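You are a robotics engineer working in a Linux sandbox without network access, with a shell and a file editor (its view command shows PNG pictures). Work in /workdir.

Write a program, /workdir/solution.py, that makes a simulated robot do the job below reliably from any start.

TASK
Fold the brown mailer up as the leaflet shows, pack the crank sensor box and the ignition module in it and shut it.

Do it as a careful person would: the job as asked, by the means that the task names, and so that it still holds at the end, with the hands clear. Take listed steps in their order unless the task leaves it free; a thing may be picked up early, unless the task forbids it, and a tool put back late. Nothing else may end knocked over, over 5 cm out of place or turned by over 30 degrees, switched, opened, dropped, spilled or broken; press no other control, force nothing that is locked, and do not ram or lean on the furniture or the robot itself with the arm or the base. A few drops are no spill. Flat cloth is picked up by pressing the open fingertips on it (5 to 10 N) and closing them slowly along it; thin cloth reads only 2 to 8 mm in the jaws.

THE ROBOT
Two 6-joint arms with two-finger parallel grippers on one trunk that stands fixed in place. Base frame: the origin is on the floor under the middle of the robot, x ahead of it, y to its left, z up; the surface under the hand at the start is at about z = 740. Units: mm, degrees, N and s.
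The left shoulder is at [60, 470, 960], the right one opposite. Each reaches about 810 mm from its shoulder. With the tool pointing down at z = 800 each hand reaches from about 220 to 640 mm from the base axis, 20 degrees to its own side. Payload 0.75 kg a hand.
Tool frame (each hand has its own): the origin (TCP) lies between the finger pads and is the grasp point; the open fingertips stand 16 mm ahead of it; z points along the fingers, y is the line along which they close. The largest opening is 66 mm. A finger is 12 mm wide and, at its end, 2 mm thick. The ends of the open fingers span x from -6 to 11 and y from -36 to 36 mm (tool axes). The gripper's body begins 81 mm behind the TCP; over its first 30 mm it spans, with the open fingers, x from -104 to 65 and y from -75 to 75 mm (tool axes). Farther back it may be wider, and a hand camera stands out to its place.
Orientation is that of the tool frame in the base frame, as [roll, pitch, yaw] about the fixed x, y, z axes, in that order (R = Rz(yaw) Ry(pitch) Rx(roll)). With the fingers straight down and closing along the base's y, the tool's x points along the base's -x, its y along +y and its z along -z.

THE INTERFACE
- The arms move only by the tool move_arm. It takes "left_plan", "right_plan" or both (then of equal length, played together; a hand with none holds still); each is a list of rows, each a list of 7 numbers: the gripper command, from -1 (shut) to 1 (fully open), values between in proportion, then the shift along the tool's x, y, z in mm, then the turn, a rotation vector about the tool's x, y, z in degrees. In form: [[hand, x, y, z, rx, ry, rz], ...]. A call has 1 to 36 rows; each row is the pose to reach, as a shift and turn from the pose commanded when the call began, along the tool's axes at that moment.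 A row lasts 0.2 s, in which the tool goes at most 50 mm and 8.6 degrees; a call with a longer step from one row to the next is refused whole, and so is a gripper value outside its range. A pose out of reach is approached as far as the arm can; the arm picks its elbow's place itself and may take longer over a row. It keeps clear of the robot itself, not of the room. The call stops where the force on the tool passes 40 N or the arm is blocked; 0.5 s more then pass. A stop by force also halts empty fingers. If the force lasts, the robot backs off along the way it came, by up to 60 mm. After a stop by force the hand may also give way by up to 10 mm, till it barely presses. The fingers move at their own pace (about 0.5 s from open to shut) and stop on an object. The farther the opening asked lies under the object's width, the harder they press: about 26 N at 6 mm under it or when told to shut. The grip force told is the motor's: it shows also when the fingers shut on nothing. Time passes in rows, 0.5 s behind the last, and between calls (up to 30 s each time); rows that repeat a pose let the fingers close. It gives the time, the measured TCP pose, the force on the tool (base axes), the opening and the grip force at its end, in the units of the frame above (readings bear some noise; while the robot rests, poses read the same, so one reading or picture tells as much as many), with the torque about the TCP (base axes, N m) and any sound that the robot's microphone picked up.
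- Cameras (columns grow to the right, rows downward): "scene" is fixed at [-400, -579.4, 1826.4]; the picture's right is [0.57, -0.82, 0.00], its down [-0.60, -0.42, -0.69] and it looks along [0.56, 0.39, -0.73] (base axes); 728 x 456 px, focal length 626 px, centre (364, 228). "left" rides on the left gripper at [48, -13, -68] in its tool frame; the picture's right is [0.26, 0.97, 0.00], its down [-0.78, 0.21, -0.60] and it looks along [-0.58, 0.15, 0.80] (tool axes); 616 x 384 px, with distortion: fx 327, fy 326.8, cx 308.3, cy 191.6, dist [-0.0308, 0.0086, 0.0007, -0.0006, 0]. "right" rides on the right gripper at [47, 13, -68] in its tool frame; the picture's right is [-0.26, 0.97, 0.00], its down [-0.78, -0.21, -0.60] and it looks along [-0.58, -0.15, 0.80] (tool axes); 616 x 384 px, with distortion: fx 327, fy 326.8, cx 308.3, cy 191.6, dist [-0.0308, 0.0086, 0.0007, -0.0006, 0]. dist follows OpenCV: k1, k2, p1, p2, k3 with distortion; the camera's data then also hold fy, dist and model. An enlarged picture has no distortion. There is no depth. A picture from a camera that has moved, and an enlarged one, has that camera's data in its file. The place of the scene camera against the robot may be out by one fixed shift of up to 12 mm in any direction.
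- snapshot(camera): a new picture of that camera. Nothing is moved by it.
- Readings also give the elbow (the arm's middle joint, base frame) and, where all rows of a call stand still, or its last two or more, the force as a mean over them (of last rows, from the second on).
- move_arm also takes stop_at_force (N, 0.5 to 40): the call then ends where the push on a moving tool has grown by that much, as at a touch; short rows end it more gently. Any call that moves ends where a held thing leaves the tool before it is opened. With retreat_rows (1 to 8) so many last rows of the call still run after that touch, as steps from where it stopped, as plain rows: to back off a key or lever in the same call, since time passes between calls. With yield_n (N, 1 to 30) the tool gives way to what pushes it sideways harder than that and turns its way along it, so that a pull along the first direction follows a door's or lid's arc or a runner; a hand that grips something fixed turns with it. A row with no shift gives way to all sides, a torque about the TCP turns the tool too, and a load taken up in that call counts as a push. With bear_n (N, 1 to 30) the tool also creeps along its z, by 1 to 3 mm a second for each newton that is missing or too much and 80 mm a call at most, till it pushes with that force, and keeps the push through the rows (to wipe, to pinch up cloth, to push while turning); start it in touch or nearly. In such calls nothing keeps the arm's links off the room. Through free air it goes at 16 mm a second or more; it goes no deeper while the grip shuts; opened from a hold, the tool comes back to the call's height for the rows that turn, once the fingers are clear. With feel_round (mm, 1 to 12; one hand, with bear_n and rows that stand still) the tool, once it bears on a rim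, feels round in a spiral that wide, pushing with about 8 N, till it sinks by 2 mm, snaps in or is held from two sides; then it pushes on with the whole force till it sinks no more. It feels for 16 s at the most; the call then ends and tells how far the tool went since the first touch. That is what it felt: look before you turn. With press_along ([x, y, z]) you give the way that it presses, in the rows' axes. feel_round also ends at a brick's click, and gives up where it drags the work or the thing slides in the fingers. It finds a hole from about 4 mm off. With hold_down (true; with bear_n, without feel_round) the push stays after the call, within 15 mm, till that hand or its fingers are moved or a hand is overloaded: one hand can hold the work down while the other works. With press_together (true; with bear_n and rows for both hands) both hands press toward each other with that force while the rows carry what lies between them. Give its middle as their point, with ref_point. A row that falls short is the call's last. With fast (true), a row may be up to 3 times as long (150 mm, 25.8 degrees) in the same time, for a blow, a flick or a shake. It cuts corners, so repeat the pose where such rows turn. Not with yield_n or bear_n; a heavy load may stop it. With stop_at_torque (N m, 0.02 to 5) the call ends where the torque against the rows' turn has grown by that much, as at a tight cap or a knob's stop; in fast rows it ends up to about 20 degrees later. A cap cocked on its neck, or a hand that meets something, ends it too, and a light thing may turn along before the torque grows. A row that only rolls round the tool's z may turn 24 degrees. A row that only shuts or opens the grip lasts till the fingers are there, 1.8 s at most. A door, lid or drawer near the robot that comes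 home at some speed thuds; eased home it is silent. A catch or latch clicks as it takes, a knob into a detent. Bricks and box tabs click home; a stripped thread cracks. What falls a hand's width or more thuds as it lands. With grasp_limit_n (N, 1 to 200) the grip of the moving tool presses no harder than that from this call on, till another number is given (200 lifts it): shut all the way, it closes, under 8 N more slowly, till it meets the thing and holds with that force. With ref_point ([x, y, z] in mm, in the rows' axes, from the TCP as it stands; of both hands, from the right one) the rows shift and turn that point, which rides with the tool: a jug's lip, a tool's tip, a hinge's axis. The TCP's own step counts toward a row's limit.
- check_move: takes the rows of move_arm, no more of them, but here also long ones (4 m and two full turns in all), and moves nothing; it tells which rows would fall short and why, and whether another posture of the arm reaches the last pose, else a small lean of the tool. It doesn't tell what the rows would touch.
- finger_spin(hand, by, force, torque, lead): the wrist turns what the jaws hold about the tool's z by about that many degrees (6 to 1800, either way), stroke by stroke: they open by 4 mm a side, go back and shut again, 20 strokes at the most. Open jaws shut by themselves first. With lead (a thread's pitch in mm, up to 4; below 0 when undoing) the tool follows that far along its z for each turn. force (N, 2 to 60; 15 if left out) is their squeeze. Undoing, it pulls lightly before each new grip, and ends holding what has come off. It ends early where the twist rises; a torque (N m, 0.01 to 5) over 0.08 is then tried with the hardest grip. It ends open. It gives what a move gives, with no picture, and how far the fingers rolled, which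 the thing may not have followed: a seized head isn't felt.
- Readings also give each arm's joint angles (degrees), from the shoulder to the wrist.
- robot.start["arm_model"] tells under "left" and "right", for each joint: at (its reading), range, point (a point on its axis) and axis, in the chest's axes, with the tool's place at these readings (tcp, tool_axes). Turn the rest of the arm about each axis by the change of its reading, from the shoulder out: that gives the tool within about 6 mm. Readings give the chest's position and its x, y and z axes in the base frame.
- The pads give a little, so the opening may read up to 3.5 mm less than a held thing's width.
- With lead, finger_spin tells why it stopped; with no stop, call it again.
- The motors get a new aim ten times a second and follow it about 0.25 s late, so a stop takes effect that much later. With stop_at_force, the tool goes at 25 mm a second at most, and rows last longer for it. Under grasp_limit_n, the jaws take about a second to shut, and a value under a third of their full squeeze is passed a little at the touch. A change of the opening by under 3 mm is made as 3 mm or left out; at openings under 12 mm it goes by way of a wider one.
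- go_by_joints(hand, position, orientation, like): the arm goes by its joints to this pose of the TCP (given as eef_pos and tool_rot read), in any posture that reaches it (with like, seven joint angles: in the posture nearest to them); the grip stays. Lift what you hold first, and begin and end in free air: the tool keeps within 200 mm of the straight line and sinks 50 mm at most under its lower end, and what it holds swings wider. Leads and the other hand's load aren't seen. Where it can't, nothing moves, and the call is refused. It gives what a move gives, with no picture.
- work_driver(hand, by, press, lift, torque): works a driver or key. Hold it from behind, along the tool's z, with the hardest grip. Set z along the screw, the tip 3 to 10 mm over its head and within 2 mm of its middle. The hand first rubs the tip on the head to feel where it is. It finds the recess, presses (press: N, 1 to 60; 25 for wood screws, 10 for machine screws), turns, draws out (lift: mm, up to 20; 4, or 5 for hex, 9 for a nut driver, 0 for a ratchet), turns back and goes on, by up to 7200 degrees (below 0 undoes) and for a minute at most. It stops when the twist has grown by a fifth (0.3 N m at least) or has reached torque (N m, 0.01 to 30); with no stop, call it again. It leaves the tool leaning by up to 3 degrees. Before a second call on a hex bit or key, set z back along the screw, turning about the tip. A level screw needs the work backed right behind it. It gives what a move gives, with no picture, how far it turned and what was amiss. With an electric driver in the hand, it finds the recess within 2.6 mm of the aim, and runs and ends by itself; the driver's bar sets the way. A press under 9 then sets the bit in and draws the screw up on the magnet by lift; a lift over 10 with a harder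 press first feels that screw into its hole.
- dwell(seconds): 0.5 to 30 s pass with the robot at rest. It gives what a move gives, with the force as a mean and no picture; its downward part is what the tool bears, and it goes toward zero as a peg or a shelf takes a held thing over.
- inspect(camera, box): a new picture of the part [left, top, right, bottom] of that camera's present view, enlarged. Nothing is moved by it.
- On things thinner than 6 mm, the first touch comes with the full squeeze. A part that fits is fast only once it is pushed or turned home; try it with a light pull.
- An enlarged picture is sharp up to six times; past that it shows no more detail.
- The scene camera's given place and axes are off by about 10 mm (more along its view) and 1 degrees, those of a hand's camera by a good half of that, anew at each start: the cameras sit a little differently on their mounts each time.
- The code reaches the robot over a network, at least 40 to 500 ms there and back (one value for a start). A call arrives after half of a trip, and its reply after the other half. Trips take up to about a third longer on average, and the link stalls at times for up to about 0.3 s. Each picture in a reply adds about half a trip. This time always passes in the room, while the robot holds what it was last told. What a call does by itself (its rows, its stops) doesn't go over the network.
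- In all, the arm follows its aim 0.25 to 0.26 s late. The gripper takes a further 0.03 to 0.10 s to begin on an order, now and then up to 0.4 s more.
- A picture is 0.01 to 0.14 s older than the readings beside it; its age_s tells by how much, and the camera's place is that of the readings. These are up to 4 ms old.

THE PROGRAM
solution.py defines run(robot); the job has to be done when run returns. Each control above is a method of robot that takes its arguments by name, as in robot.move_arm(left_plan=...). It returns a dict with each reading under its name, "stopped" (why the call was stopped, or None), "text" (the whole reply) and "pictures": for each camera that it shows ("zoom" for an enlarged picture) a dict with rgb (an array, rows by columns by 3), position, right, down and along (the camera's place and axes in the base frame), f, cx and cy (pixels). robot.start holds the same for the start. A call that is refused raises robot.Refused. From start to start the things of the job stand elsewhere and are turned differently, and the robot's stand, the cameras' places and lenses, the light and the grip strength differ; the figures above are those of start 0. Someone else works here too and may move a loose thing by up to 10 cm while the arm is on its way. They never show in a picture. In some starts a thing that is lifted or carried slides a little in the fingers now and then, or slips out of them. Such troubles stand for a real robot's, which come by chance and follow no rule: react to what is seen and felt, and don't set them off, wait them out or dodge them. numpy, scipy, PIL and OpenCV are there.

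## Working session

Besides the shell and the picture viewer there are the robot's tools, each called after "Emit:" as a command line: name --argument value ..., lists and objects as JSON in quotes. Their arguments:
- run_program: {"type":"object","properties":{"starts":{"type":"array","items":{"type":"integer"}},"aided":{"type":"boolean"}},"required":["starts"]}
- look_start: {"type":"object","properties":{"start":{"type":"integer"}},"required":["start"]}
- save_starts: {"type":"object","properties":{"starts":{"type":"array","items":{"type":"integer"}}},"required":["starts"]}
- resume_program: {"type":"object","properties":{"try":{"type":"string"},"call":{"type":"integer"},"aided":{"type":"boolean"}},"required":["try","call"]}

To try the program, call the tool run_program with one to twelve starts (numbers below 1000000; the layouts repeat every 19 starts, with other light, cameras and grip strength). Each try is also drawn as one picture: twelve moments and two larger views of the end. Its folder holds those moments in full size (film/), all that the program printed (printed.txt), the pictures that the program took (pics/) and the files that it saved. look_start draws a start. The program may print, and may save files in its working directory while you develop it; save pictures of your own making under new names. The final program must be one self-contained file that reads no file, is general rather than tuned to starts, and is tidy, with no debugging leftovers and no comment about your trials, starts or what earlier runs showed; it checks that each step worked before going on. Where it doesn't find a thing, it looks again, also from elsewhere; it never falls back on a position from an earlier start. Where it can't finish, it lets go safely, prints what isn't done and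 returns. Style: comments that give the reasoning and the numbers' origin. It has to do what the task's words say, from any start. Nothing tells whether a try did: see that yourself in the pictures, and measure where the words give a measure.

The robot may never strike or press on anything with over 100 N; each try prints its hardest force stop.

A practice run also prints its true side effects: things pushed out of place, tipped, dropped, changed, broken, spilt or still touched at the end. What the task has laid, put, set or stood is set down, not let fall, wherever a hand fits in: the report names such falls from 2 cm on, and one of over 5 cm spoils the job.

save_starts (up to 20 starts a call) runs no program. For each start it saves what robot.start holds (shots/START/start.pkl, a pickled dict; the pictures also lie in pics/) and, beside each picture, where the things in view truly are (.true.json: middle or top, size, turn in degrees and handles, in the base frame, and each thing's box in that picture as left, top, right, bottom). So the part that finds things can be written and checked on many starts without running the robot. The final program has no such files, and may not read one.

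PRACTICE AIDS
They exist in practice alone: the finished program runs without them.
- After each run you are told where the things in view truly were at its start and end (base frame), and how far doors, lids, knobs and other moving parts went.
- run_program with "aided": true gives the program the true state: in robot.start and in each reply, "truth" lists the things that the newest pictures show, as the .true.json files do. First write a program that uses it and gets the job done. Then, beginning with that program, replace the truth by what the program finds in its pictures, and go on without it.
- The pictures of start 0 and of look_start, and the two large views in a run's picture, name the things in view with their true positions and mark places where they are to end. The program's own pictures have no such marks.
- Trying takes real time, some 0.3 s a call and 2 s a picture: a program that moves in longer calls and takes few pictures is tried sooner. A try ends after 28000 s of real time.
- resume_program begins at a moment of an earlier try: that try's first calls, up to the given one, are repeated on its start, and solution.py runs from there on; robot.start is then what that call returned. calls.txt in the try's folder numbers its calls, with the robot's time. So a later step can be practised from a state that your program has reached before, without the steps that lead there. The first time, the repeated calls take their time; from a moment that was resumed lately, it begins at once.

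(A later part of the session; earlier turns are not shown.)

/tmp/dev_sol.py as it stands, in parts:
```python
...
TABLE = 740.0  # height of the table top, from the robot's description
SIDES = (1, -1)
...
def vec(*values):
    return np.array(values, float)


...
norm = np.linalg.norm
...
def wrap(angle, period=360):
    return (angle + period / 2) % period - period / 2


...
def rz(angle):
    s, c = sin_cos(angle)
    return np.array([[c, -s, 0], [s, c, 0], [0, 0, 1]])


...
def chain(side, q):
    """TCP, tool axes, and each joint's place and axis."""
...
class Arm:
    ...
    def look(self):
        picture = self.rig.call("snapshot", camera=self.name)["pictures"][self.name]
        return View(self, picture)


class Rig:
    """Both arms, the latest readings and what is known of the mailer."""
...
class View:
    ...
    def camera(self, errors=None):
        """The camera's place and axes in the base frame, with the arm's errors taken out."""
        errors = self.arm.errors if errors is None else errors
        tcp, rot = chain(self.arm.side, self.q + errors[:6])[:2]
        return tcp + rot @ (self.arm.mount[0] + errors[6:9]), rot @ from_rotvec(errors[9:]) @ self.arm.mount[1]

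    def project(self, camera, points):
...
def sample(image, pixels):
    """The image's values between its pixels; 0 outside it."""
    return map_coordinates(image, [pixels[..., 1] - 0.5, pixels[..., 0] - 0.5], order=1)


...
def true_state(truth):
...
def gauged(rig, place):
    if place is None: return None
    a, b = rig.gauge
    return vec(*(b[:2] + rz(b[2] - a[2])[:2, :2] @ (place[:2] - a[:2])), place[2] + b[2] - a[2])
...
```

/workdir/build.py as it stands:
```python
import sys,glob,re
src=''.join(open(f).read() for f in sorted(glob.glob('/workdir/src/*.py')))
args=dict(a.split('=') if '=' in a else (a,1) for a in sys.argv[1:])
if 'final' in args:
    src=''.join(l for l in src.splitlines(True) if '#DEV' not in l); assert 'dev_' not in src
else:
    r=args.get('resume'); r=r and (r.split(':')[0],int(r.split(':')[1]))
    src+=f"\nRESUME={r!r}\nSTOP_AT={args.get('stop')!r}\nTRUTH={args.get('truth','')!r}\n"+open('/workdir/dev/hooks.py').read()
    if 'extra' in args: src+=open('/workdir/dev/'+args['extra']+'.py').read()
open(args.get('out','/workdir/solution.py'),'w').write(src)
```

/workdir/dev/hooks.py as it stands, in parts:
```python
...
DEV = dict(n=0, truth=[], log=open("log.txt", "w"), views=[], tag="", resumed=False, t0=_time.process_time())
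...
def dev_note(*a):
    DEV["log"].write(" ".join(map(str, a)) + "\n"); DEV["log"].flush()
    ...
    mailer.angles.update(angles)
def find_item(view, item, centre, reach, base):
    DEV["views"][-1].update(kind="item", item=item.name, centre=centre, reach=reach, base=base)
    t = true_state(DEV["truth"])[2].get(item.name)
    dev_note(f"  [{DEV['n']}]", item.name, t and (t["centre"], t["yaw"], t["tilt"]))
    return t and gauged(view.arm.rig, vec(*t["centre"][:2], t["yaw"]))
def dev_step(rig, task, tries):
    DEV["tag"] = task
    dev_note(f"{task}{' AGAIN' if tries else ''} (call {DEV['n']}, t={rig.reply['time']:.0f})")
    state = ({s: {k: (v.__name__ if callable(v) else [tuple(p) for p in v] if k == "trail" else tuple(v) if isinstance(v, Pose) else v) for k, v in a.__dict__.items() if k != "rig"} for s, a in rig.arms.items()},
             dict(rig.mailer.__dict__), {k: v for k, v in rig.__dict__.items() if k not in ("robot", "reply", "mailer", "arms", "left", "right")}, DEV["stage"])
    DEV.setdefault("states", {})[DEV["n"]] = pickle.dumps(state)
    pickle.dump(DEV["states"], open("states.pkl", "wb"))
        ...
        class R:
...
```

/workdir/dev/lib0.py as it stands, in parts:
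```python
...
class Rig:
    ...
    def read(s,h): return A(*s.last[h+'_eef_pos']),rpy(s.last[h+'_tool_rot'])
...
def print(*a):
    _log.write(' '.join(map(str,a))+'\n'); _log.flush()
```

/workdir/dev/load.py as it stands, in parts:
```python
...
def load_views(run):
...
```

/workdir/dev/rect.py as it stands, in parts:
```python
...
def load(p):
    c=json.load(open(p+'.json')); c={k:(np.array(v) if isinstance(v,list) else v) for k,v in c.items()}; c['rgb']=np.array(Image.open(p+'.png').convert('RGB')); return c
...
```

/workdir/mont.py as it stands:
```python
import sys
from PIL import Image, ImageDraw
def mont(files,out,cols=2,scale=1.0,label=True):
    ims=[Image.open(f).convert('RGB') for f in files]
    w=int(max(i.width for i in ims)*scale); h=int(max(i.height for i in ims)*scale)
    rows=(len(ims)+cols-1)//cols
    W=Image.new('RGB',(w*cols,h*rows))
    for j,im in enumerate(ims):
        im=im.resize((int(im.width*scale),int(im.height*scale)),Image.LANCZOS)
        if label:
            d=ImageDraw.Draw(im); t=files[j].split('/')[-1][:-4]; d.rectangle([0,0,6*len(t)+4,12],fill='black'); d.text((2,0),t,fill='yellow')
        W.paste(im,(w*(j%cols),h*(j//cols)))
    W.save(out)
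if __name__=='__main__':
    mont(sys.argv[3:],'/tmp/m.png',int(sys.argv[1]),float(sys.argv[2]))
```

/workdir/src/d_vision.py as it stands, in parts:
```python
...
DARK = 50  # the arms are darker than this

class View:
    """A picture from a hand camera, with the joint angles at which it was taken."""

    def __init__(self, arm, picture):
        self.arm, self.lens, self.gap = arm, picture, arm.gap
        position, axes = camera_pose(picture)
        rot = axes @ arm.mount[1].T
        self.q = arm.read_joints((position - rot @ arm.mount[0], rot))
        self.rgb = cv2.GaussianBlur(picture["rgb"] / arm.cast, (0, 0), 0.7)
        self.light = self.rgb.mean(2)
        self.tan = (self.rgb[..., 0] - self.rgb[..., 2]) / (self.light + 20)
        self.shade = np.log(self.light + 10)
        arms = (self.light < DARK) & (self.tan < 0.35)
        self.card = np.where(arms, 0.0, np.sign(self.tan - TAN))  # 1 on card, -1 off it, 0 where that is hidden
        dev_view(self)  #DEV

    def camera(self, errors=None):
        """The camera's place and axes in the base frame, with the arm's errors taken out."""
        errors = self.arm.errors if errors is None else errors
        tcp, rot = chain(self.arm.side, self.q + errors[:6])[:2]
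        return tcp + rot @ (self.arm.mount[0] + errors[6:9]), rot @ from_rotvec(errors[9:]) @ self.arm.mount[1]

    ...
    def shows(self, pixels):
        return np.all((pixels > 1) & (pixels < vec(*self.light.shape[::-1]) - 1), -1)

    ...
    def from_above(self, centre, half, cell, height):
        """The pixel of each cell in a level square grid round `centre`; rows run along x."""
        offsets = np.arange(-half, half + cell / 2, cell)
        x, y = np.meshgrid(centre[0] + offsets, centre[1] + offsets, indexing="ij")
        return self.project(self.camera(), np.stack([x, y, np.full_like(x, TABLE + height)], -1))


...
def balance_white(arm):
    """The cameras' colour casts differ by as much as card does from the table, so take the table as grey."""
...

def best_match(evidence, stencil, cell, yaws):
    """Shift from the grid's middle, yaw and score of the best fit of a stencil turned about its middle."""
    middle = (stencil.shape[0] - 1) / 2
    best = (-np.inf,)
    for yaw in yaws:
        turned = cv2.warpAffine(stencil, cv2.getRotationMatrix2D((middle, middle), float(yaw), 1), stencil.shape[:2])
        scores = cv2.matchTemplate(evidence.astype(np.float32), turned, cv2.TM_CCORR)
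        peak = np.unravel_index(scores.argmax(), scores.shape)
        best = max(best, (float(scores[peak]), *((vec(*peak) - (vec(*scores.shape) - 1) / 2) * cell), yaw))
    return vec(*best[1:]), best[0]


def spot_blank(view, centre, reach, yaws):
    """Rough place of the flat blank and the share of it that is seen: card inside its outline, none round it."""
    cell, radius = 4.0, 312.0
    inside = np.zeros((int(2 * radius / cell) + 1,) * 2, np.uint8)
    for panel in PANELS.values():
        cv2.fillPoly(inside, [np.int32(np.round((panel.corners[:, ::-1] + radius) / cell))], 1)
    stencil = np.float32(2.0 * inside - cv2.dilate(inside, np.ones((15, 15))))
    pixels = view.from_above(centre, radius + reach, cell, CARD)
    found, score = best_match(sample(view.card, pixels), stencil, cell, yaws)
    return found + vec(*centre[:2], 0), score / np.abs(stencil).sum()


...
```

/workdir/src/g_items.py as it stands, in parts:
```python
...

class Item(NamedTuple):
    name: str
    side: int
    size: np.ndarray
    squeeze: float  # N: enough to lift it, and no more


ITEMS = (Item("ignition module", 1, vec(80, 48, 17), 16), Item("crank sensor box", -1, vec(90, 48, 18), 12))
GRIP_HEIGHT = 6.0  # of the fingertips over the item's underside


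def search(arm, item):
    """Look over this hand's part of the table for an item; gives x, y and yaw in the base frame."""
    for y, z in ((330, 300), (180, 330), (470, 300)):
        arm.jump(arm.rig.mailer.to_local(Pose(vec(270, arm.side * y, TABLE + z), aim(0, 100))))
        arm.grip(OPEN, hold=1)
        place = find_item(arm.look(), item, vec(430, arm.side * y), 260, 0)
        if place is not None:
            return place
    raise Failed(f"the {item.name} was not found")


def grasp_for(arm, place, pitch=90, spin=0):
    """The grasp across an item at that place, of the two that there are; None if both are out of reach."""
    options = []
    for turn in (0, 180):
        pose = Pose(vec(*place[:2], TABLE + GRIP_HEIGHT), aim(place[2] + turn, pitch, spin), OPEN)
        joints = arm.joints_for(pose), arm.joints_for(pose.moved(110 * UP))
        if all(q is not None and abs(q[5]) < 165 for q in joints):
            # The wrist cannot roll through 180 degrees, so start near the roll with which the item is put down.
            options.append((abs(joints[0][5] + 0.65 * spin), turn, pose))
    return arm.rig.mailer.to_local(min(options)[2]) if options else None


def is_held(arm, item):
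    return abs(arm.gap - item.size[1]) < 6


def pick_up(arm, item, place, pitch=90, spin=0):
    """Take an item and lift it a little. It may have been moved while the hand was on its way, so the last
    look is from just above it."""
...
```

View /tmp/m.png

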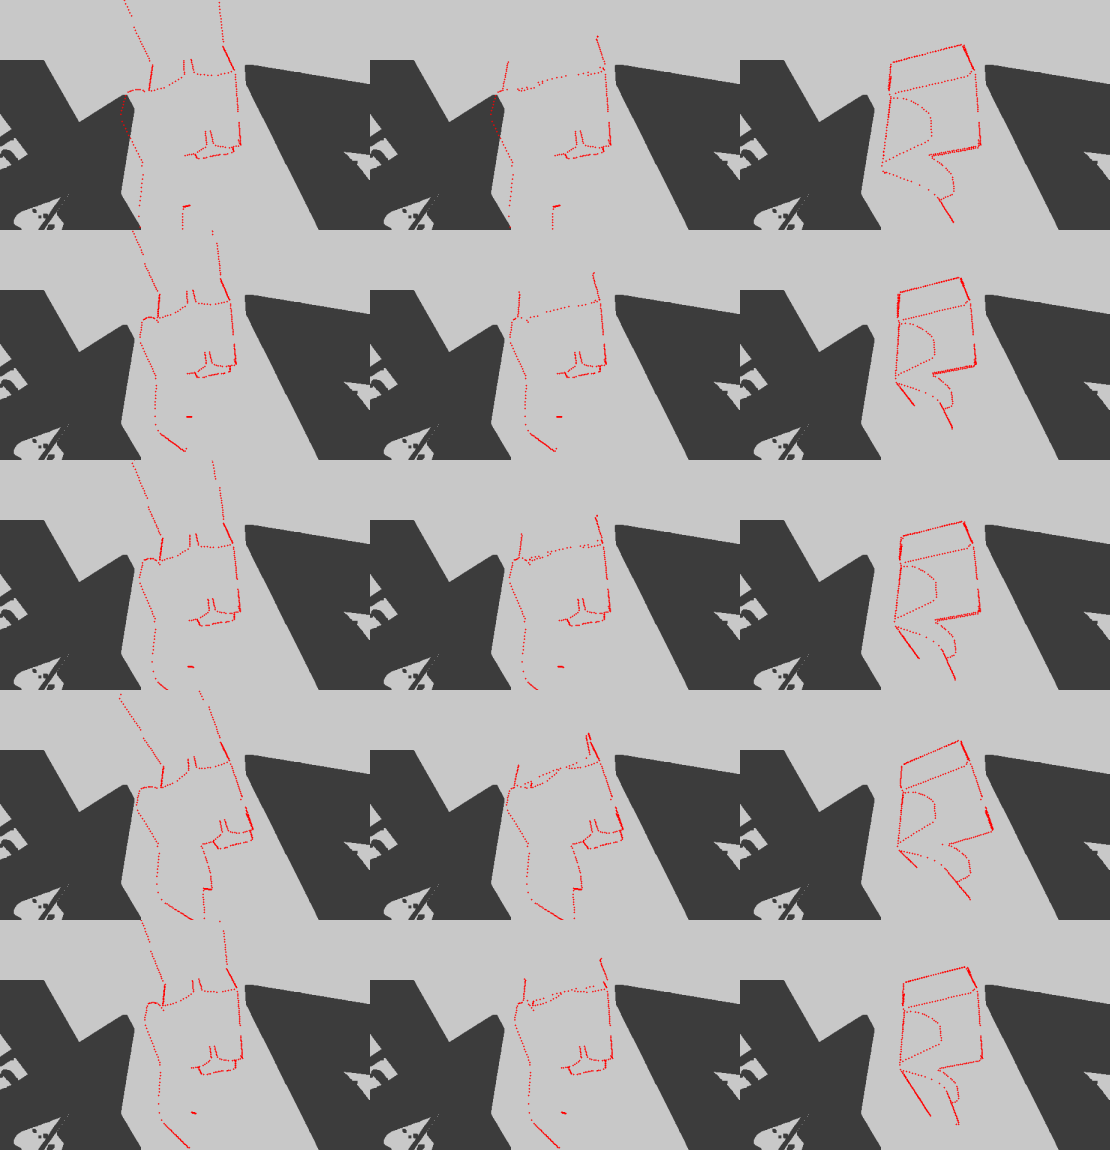

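```bash
cd /workdir; P=runs/052_start12/pics; python3 mont.py 3 1 $P/061_left.png $P/064_left.png $P/084_left.png $P/089_right.png $P/092_right.png $P/113_right.png; python3 - <<'E'
import json,glob
from PIL import Image
W=Image.open('/tmp/m.png'); o=Image.new('RGB',(W.width,W.height+400)); o.paste(W,(0,0)); k={'crank sensor box':0,'ignition module':0}
for st in range(19):
    for c in('left','right'):
        for t in json.load(open(f'shots/{st}/pics/000_{c}.true.json'))['things']:
            if t['name'] in k:
                b=t['box']
                if b[2]-b[0]>45 and b[3]-b[1]>40 and b[1]>2 and b[0]>2 and b[2]<612 and k[t['name']]<9:
                    cx,cy=(b[0]+b[2])//2,(b[1]+b[3])//2
                    o.paste(Image.open(f'shots/{st}/pics/000_{c}.png').crop((cx-66,cy-66,cx+66,cy+66)).resize((200,200),Image.BICUBIC),(205*k[t['name']],W.height+200*(t['name'][0]=='i'))); k[t['name']]+=1
o.save('/tmp/m.png')
for st in range(19):
    T={}
    for c in('scene','left','right'): T.update({t['name']:t for t in json.load(open(f'shots/{st}/pics/000_{c}.true.json'))['things']})
    print(st,[(n[:5],[int(x) for x in t.get('centre',t.get('top'))],t.get('yaw'),t.get('size') if st==0 else '') for n,t in T.items() if 'mailer ' not in n])
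E
```

```text
Traceback (most recent call last):
  File "<stdin>", line 8, in <module>
KeyError: 'box'
```

View /tmp/m.png

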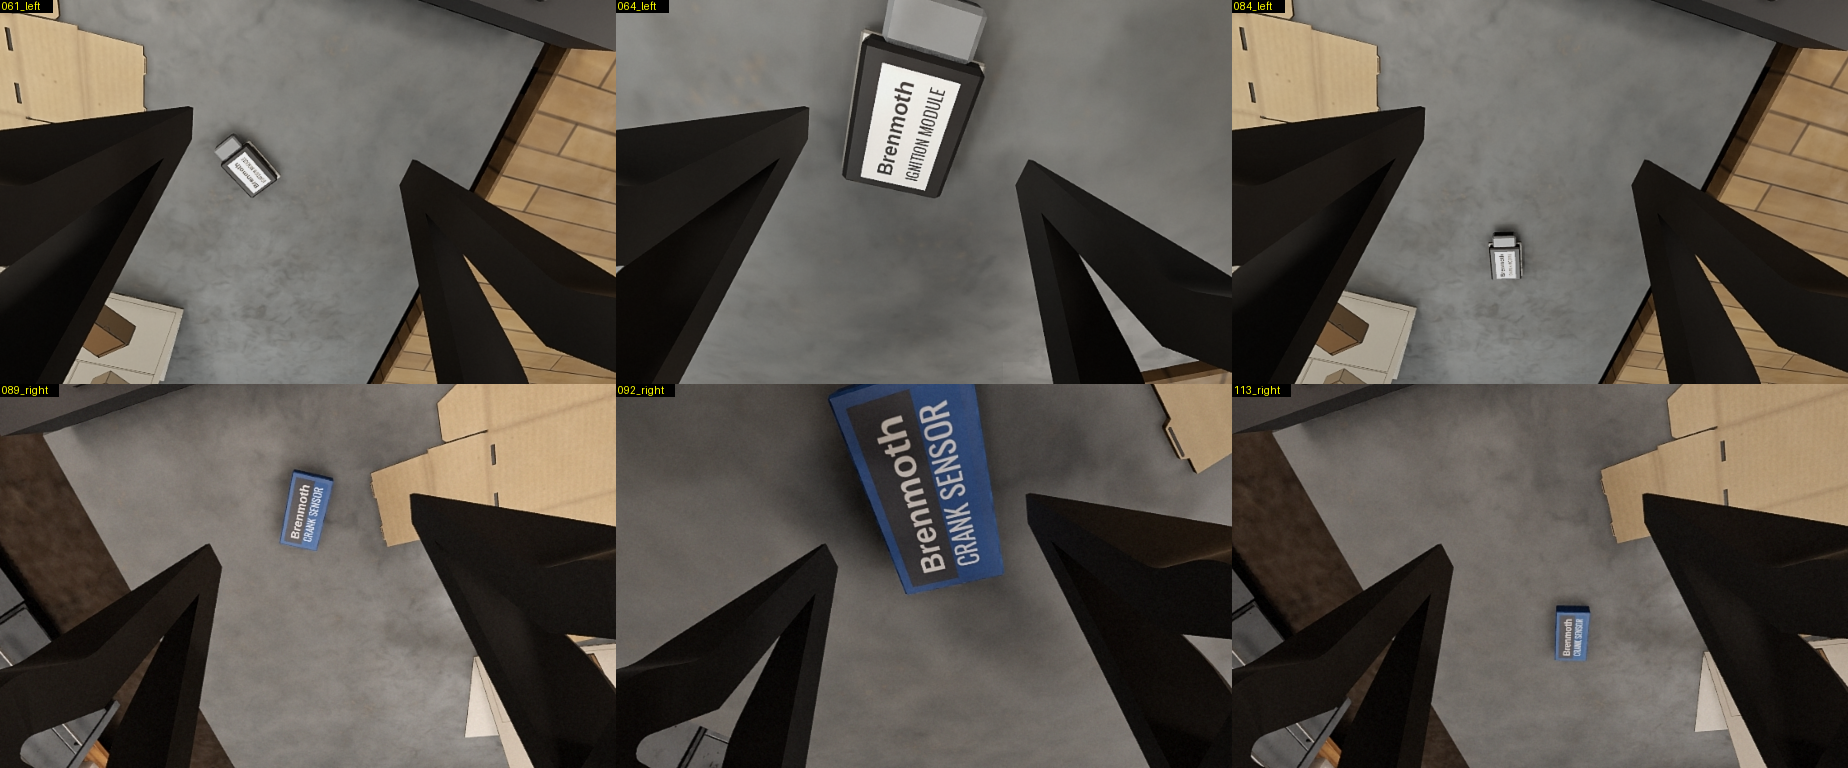

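```bash
cd /workdir; python3 - <<'E'
import json,glob
from PIL import Image
o=Image.new('RGB',(1860,600)); k={'crank sensor box':0,'ignition module':0}
for st in range(19):
    for c in('left','right'):
        for t in json.load(open(f'shots/{st}/pics/000_{c}.true.json'))['things']:
            if t['name'] in k:
                b=[v for kk,v in t.items() if 'box' in kk][0]
                if b[2]-b[0]>35 and b[3]-b[1]>30 and b[1]>2 and b[0]>2 and b[2]<612 and k[t['name']]<9:
                    cx,cy=(b[0]+b[2])//2,(b[1]+b[3])//2
                    o.paste(Image.open(f'shots/{st}/pics/000_{c}.png').crop((cx-66,cy-66,cx+66,cy+66)).resize((200,200),Image.BICUBIC),(205*k[t['name']],200*(t['name'][0]=='i'))); k[t['name']]+=1
o.save('/tmp/m0.png')
for st in range(19):
    T={}
    for c in('scene','left','right'): T.update({t['name']:t for t in json.load(open(f'shots/{st}/pics/000_{c}.true.json'))['things']})
    print(st,[(n[:5],[int(x) for x in t.get('centre',t.get('top'))],t.get('yaw')) for n,t in T.items() if 'mailer ' not in n])
E
cat > /tmp/t2.py <<'E'
exec(open('/workdir/dev/load.py').read())
V=load_views('052'); o=np.array(Image.open('/tmp/m0.png'))[:400]; row=[]
for i in range(16,22):
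    v=V[i]; w=v['make'](); t=true_state(v['truth'])[2][v['item']]; p=gauged(w.arm.rig,vec(*t['centre'][:2],t['yaw']))
    g=np.arange(-62,62,.4); x,y=np.meshgrid(g,g); P=np.stack([x,-y,0*x],-1)@rz(p[2]).T+vec(*p[:2],TABLE+t['size'][2])
    px=w.project(w.camera(),P); im=np.uint8(np.clip(np.dstack([sample(w.rgb[...,k],px) for k in range(3)]),0,255))
    for a in range(-60,61,10):
        j=int((a+62)/.4); im[j,::6]=(255,0,0); im[::6,j]=(255,0,0)
    row.append(im)
Image.fromarray(np.vstack([o,np.hstack(row)])).save('/tmp/m.png')
E
python3 /tmp/t2.py
```

```text
Traceback (most recent call last):
  File "<stdin>", line 8, in <module>
IndexError: list index out of range
Traceback (most recent call last):
  File "/tmp/t2.py", line 10, in <module>
    Image.fromarray(np.vstack([o,np.hstack(row)])).save('/tmp/m.png')
                    ~~~~~~~~~^^^^^^^^^^^^^^^^^^^^
ValueError: all the input array dimensions except for the concatenation axis must match exactly, but along dimension 1, the array at index 0 has size 1456 and the array at index 1 has size 1860
```

View /tmp/m.png

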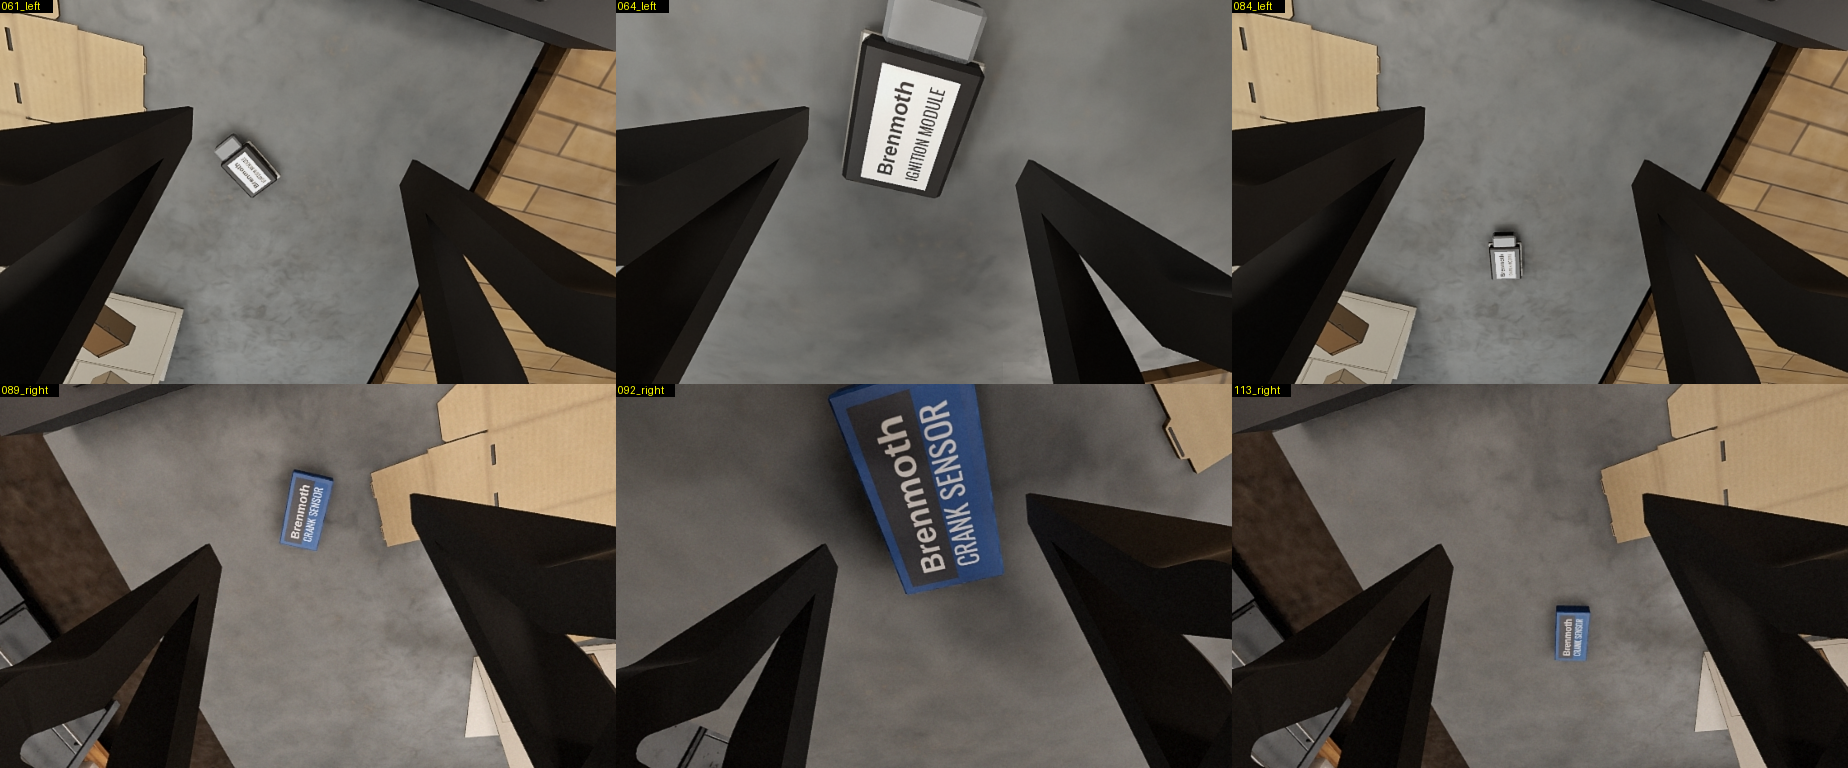

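```bash
cd /workdir; python3 - <<'E'
import json,glob
from PIL import Image
o=Image.new('RGB',(1860,600)); k={'crank sensor box':0,'ignition module':0}
for st in range(19):
    for c in('left','right'):
        for t in json.load(open(f'shots/{st}/pics/000_{c}.true.json'))['things']:
            if t['name'] in k:
                b=[v for kk,v in t.items() if isinstance(v,list) and len(v)==4]
                if not b: continue
                b=b[0]
                if b[2]-b[0]>35 and b[3]-b[1]>30 and b[1]>2 and b[0]>2 and b[2]<612 and k[t['name']]<9:
                    cx,cy=int(b[0]+b[2])//2,int(b[1]+b[3])//2
                    o.paste(Image.open(f'shots/{st}/pics/000_{c}.png').crop((cx-66,cy-66,cx+66,cy+66)).resize((200,200),Image.BICUBIC),(205*k[t['name']],200*(t['name'][0]=='i'))); k[t['name']]+=1
o.save('/tmp/m0.png')
for st in range(19):
    T={}
    for c in('scene','left','right'): T.update({t['name']:t for t in json.load(open(f'shots/{st}/pics/000_{c}.true.json'))['things']})
    print(st,*[f"{n[:5]} {[int(x) for x in t.get('centre',t.get('top'))][:2]} {t.get('yaw')}" for n,t in sorted(T.items()) if 'mailer ' not in n])
E
python3 /tmp/t2.py
```

```text
0 brown [309, -155] -57.0 crank [351, -497] -80.0 ignit [356, 252] 79.0
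1 brown [354, -11] -97.0 crank [348, -336] 139.0 ignit [453, 235] -117.0
2 brown [271, -79] -88.0 crank [283, -494] -94.0 ignit [341, 280] 78.0
3 brown [356, 113] -88.0 crank [495, -188] -142.0 ignit [381, 425] -135.0
4 brown [314, 37] -104.0 crank [549, -250] 88.0 ignit [293, 405] -1.0
5 brown [270, 52] -87.0 crank [347, -348] 85.0 ignit [398, 285] -151.0
6 brown [293, 96] -64.0 crank [520, -202] -31.0 ignit [289, 438] -126.0
7 brown [355, -34] -81.0 crank [332, -392] -169.0 ignit [374, 292] -9.0
8 brown [344, 110] -126.0 crank [400, -240] 130.0 ignit [366, 478] -14.0
9 brown [369, -103] -95.0 crank [471, -358] -122.0 ignit [452, 157] 115.0
10 brown [316, 13] -122.0 crank [344, -372] -7.0 ignit [440, 343] -143.0
11 brown [349, 74] -115.0 crank [452, -296] 178.0 ignit [326, 415] -97.0
12 brown [349, -58] -87.0 crank [336, -364] 153.0 ignit [399, 300] -128.0
13 brown [341, -84] -99.0 crank [390, -412] -66.0 ignit [284, 171] -10.0
14 brown [323, 3] -73.0 crank [421, -244] 17.0 ignit [332, 370] -179.0
15 brown [306, -51] -96.0 crank [462, -374] -118.0 ignit [339, 277] -137.0
16 brown [323, -103] -64.0 crank [415, -456] 39.0 ignit [367, 175] -56.0
17 brown [358, 65] -62.0 crank [338, -290] 120.0 ignit [547, 296] 16.0
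18 brown [321, 61] -107.0 crank [370, -220] 45.0 ignit [284, 323] 41.0
```

View /tmp/m.png

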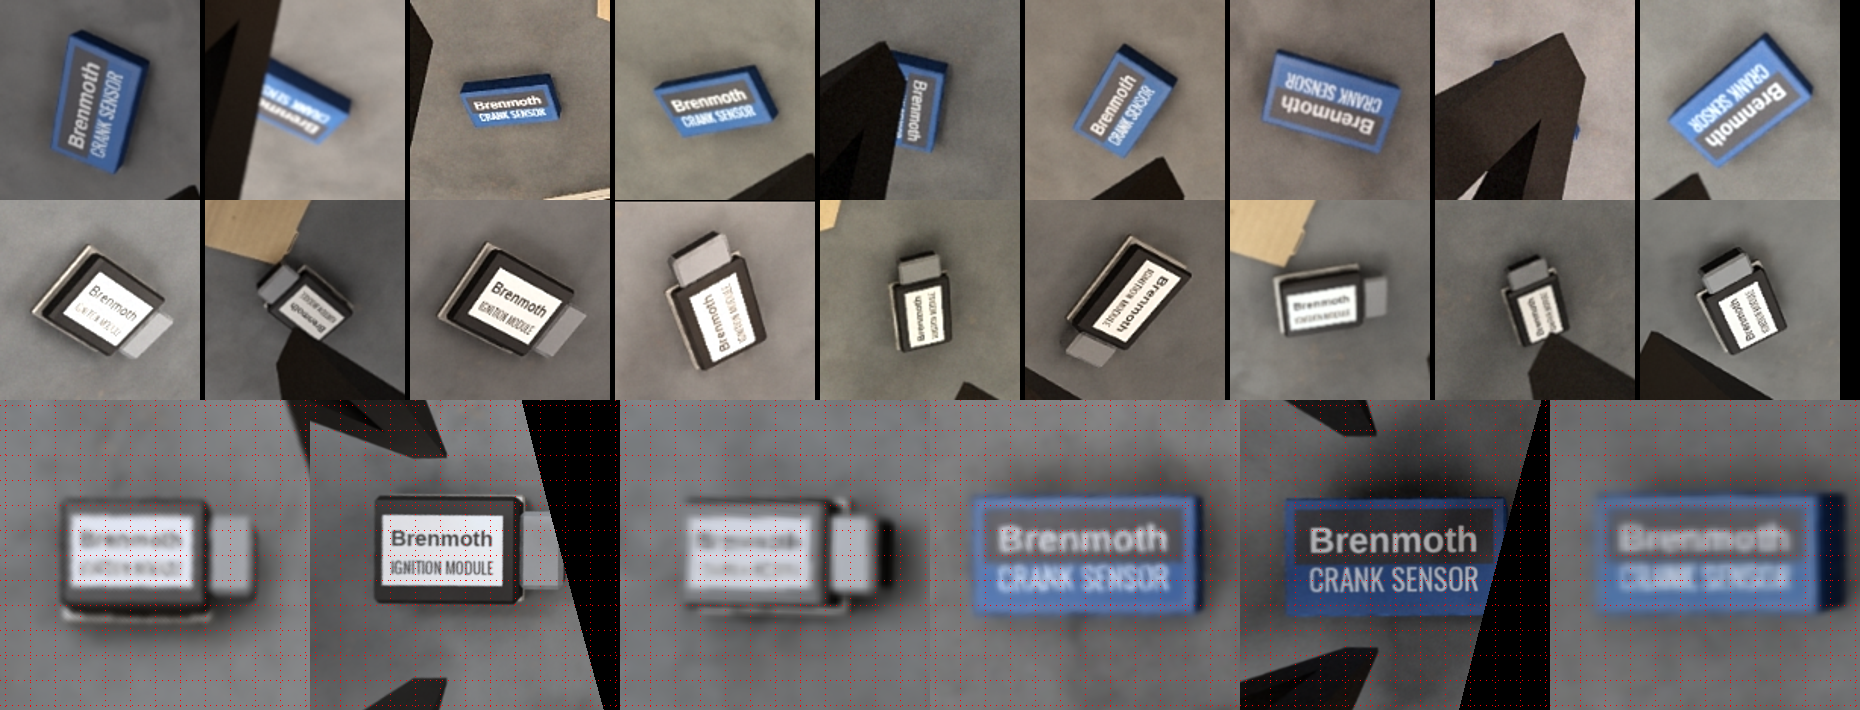

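```bash
cd /workdir; python3 - <<'E'
p='src/g_items.py'; s=open(p).read()
i=s.index('class Item'); j=s.index('def search(')
s=s[:i]+'''class Item(NamedTuple):
    name: str
    side: int
    size: np.ndarray
    squeeze: float  # N: enough to lift it, and no more
    channel: str  # the View's image in which it stands out
    face: tuple  # its top as rectangles (from x, to x, from y, to y) with their values there, against the table's


ITEMS = (Item("ignition module", 1, vec(80, 48, 17), 16, "shade",  # black body, white label, grey plug
              ((-39, 20, -22, 22, -0.7), (-35, 14, -14.5, 14.5, 0.45), (21, 39, -16, 16, 0.25))),
         Item("crank sensor box", -1, vec(90, 48, 18), 12, "tan",  # blue, with a grey band and white letters
              ((-45, 45, -24, 24, -0.65), (-41, 41, -3, 21, -0.1), (-34, 34, -15, -5, -0.35))))
GRIP_HEIGHT = 6.0  # of the fingertips over the item's underside


def match_item(view, item, centre, reach, base, cell, yaws):
    """Place and correlation of the best match of an item's top, with its underside `base` over the table."""
    def local_contrast(image, known):
        mean, share = (cv2.GaussianBlur(np.float32(part), (0, 0), 12 / cell) for part in (image * known, known))
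        return np.clip(image - mean / (share + 1e-3), -0.5, 0.5) * known

    half = 60.0
    x, y = np.meshgrid(*[np.arange(-half, half + cell / 2, cell)] * 2, indexing="ij")
    face = np.zeros_like(x)
    for x0, x1, y0, y1, value in item.face:
        cover = np.clip(np.minimum(x - x0, x1 - x) / cell + 0.5, 0, 1) * np.clip(np.minimum(y - y0, y1 - y) / cell + 0.5, 0, 1)
        face += cover * (value - face)
    area = np.float32((np.abs(x) < item.size[0] / 2 + 6) & (np.abs(y) < item.size[1] / 2 + 6))
    stencil = np.float32(local_contrast(face, np.ones_like(face)) * area)
    pixels = view.from_above(centre, half + cell * round(reach / cell), cell, base + item.size[2])
    evidence = local_contrast(sample(getattr(view, item.channel), pixels), view.shows(pixels))
    found, score = best_match(evidence, stencil / norm(stencil), cell, yaws, area)
    return found + vec(*centre[:2], 0), score


def find_item(view, item, centre, reach, base=0.0):
    """An item's x, y and yaw in the base frame, if it is seen within `reach` of `centre`."""
    place, score = match_item(view, item, centre, reach, base, 2.5, np.arange(0, 360, 6))
    place, score = max((match_item(view, item, centre, 15, base, 1, place[2] + turn + np.arange(-5, 5.1))
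                        for centre, turn in ((place, 0), (place, 180))), key=lambda match: match[1])
    dev_item(view, item, centre, reach, base, place, score)  #DEV
    return place if score > 0.55 else None


'''+s[j:]
open(p,'w').write(s)
p='src/d_vision.py'; s=open(p).read()
i=s.index('def best_match'); j=s.index('def spot_blank')
s=s[:i]+'''def best_match(evidence, stencil, cell, yaws, area=None):
    """Shift from the grid's middle, yaw and score of the best fit of a stencil turned about its middle. With
    the `area` that the stencil covers, the score is relative to the strength of the evidence there."""
    def slid(image, over, yaw):
        middle = (over.shape[0] - 1) / 2
        turned = cv2.warpAffine(over, cv2.getRotationMatrix2D((middle, middle), float(yaw), 1), over.shape)
        return cv2.matchTemplate(np.float32(image), turned, cv2.TM_CCORR)

    best = (-np.inf,)
    for yaw in yaws:
        scores = slid(evidence, stencil, yaw)
        if area is not None:
            scores /= np.sqrt(slid(evidence ** 2 + 0.08 ** 2, area, yaw))  # the table's own mottle is that strong
        peak = np.unravel_index(scores.argmax(), scores.shape)
        best = max(best, (float(scores[peak]), *((vec(*peak) - (vec(*scores.shape) - 1) / 2) * cell), yaw))
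    return vec(*best[1:]), best[0]


'''+s[j:]
open(p,'w').write(s)
p='dev/hooks.py'; s=open(p).read()
i=s.index('def find_item'); j=s.index('def dev_step')
s=s[:i]+'''def dev_item(view, item, centre, reach, base, place, score):
    DEV["views"][-1].update(kind="item", item=item.name, centre=centre, reach=reach, base=base)
    t = true_state(DEV["truth"])[2].get(item.name)
    err = ""
    if t:
        e = place - gauged(view.arm.rig, vec(*t["centre"][:2], t["yaw"])); e[2] = wrap(e[2])
        err = f"err {e} z{t['centre'][2]:.0f}" + (f" tilt {t['tilt']}" if t["tilt"] else "")
    dev_note(f"  [{DEV['n']}]", item.name[:5], place, f"{score:.2f}", err)
'''+s[j:]
open(p,'w').write(s)
E
cat > /tmp/t2.py <<'E'
exec(open('/workdir/dev/load.py').read())
import json,time
V=load_views('052')
def dev_item(view,item,c,r,b,p,s): global R; R=p,s
for i,v in enumerate(V[:26]):
  for item in ITEMS:
    if item.side!=v['side'] or 'gauge' not in v: continue
    w=v['make'](); w.arm.rig.gauge=V[-1]['gauge']; w.arm.errors=V[-1]['errors'][v['side']]; t=true_state(v['truth'])[2].get(item.name); t0=time.time()
    find_item(w,item,vec(430,330*item.side),260)
    e=t and R[0]-gauged(w.arm.rig,vec(*t['centre'][:2],t['yaw']))
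    if t: e[2]=wrap(e[2])
    print(i,item.name[:5],round(R[1],2),e,round(time.time()-t0,1))
for st in range(19):
    S=pickle.load(open(f'/workdir/shots/{st}/start.pkl','rb')); rig=Rig(types.SimpleNamespace(start=S)); o=[]
    for item in ITEMS:
        a=rig.arms[item.side]; a.look=lambda:View(a,S['pictures'][a.name]); rig.mailer.place=vec(400,item.side*250,0); balance_white(a); w=a.look()
        t={t['name']:t for t in json.load(open(f'/workdir/shots/{st}/pics/000_{a.name}.true.json'))['things']}.get(item.name)
        find_item(w,item,vec(430,330*item.side),260); e=t and R[0]-vec(*t['centre'][:2],t['yaw'])
        if t: e[2]=wrap(e[2])
        o.append(f'{item.name[:5]} {R[1]:.2f} {e}')
    print(st,*o)
E
python3 /tmp/t2.py
```

```text
0 ignit 0.44 [ 262.1 -124.2 -148.1] 0.2
1 ignit 0.65 [  11.1   13.3 -179.1] 0.2
2 ignit 0.39 [ 236.1 -210.2   30.9] 0.2
3 ignit 0.44 [ -35.4  -28.7 -142.1] 0.2
4 ignit 0.43 [-132.9 -231.7  -84.1] 0.2
5 ignit 0.46 [ 273.6 -221.7  129.9] 0.2
6 ignit 0.53 [  80.6 -245.2   -3.1] 0.2
7 ignit 0.47 [  49.6 -147.7 -155.1] 0.2
8 crank 0.39 [271.2 275.5 -69.1] 0.2
9 crank 0.47 [ 2.2  7.  -4.1] 0.2
10 crank 0.36 [352.2 223.   29.9] 0.2
11 crank 0.31 [-56.3 123.  -55.1] 0.2
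12 crank 0.24 [-83.8 153.  -35.1] 0.2
13 crank 0.33 [ 93.7 117.5 116.9] 0.2
14 crank 0.32 [ 94.7 117.5 115.9] 0.2
15 crank 0.29 [104.7 121.5 116.9] 0.2
16 ignit 0.72 [-0.4 -1.2 -1.1] 0.2
17 ignit 0.84 [ 0.6 -2.7 -0.1] 0.2
18 ignit 0.5 [-341.7  214.   -15.1] 0.2
19 crank 0.78 [-0.3  0.5  0.9] 0.2
20 crank 0.73 [ 0.7  0.5 -0.1] 0.2
21 crank 0.63 [-3.3  0.  -0.1] 0.2
22 ignit 0.45 [ 110.8 -299.5 -111.1] 0.2
23 ignit 0.43 [ 110.3 -296.5 -111.1] 0.2
24 ignit 0.46 [ 115.3 -262.5 -111.1] 0.2
25 crank 0.29 [-321.8  271.   -71.1] 0.2
0 ignit 0.80 [10.5 -6.  -1. ] crank 0.67 [ -8.5 -15.5  -4. ]
1 ignit 0.76 [-12.   9.   3.] crank 0.69 [ 2.  5. -1.]
2 ignit 0.75 [-2.   7.5  4. ] crank 0.38 [364. 337. 121.]
3 ignit 0.86 [-16.   -2.5   0. ] crank 0.37 [ -35.   57. -178.]
4 ignit 0.43 [ 304.5 -308.5  -70. ] crank 0.60 [-5.5 16.  -4. ]
5 ignit 0.81 [ -8. -26.  -1.] crank 0.69 [-4.5  2.   2. ]
6 ignit 0.44 [ 322.5 -365.5   62. ] crank 0.38 [ 9.  62.5  3. ]
7 ignit 0.77 [12.5 -1.   1. ] crank 0.37 [ 228.  272. -125.]
8 ignit 0.79 [ -29.5  -20.5 -177. ] crank 0.75 [-32.5  11.   -4. ]
9 ignit 0.77 [-1. -6. -1.] crank 0.76 [ 5. -2.  1.]
10 ignit 0.80 [-11.5 -38.    2. ] crank 0.41 [-31.5  24.5  -3. ]
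11 ignit 0.56 [ 10.5  31.  178. ] crank 0.28 [ -75.5 -221.5 -178. ]
12 ignit 0.81 [ 9.5  1.5 -2. ] crank 0.64 [-17.    6.5  -2. ]
13 ignit 0.54 [373. 282.  64.] crank 0.78 [ 3.5 20.5  0. ]
14 ignit 0.83 [19.  -2.5 -1. ] crank 0.69 [10.   1.5 -1. ]
15 ignit 0.81 [6. 7. 0.] crank 0.68 [-15.5  24.    1. ]
16 ignit 0.81 [-0.5  6.5 -2. ] crank 0.68 [-2.5 -1.5 -3. ]
17 ignit 0.76 [ -24.5  -12.5 -180. ] crank 0.67 [ 3. -7. -1.]
18 ignit 0.46 [ 195.  -215.5   66. ] crank 0.60 [  5.  -21.5   1. ]
```

```bash
cd /workdir; python3 - <<'E'
p='src/d_vision.py'; s=open(p).read()
s=s.replace('''        arms = (self.light < DARK) & (self.tan < 0.35)
''','''        self.fingers = self.cover_fingers()
        arms = self.fingers | (self.light < DARK) & (self.tan < 0.35)
''')
s=s.replace('''    def camera(self, errors=None):''','''    def cover_fingers(self):
        """Where the hand's own fingers are in the picture, with a margin."""
        tcp, rot = chain(self.arm.side, self.q + self.arm.errors[:6])[:2]
        cover = np.zeros(self.light.shape, np.uint8)
        for jaw in SIDES:
            corners = [(x, jaw * (self.gap / 2 + y), z) for z, xs, ys in FINGER for x in xs for y in ys]
            pixels = self.project(self.camera(), tcp + vec(*corners) @ rot.T)
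            cv2.fillConvexPoly(cover, cv2.convexHull(np.int32(pixels)), 1)
        return cv2.dilate(cover, np.ones((13, 13))) > 0

    def camera(self, errors=None):''')
s=s.replace('''

class View:''','''
FINGER = ((16, (-1.6, 8.3), (0, 1.6)), (-52, (-27, 30), (6, 31)))  # sections: z, and x and y from the jaw's face


class View:''',1)
open(p,'w').write(s)
E
cat > /tmp/t3.py <<'E'
exec(open('/workdir/dev/load.py').read())
import json,time
V=load_views('052'); ims=[]
for i in(17,20,41):
    w=V[i]['make'](); im=np.uint8(np.clip(w.rgb*1.3,0,255)); cv2.drawContours(im,cv2.findContours(np.uint8(w.fingers),cv2.RETR_LIST,cv2.CHAIN_APPROX_NONE)[0],-1,(255,0,0)); ims.append(im)
def rect(w,p):
    g=np.arange(-61.6,61.5,.4); x,y=np.meshgrid(g,g); P=np.stack([x,-y,0*x],-1)@rz(p[2]).T+vec(*p[:2],TABLE+17)
    px=w.project(w.camera(),P); return np.uint8(np.clip(np.dstack([sample(w.rgb[...,k],px) for k in range(3)]),0,255))
def dev_item(view,item,c,r,b,p,s): global R; R=p,s
row=[]
for st in (8,17,11,1,12):
    S=pickle.load(open(f'/workdir/shots/{st}/start.pkl','rb')); rig=Rig(types.SimpleNamespace(start=S)); item=ITEMS[0]
    a=rig.arms[item.side]; a.look=lambda:View(a,S['pictures'][a.name]); rig.mailer.place=vec(400,item.side*250,0); balance_white(a); w=a.look()
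    find_item(w,item,vec(430,330*item.side),260); row.append(rect(w,R[0]))
w=V[1]['make'](); w.arm.errors=V[-1]['errors'][1];find_item(w,item,vec(430,330*item.side),260); row.append(rect(w,R[0]))
Image.fromarray(np.vstack([np.hstack(ims),np.hstack(row)])).save('/tmp/m.png')
E
python3 /tmp/t3.py
```

```text
(no output)
```

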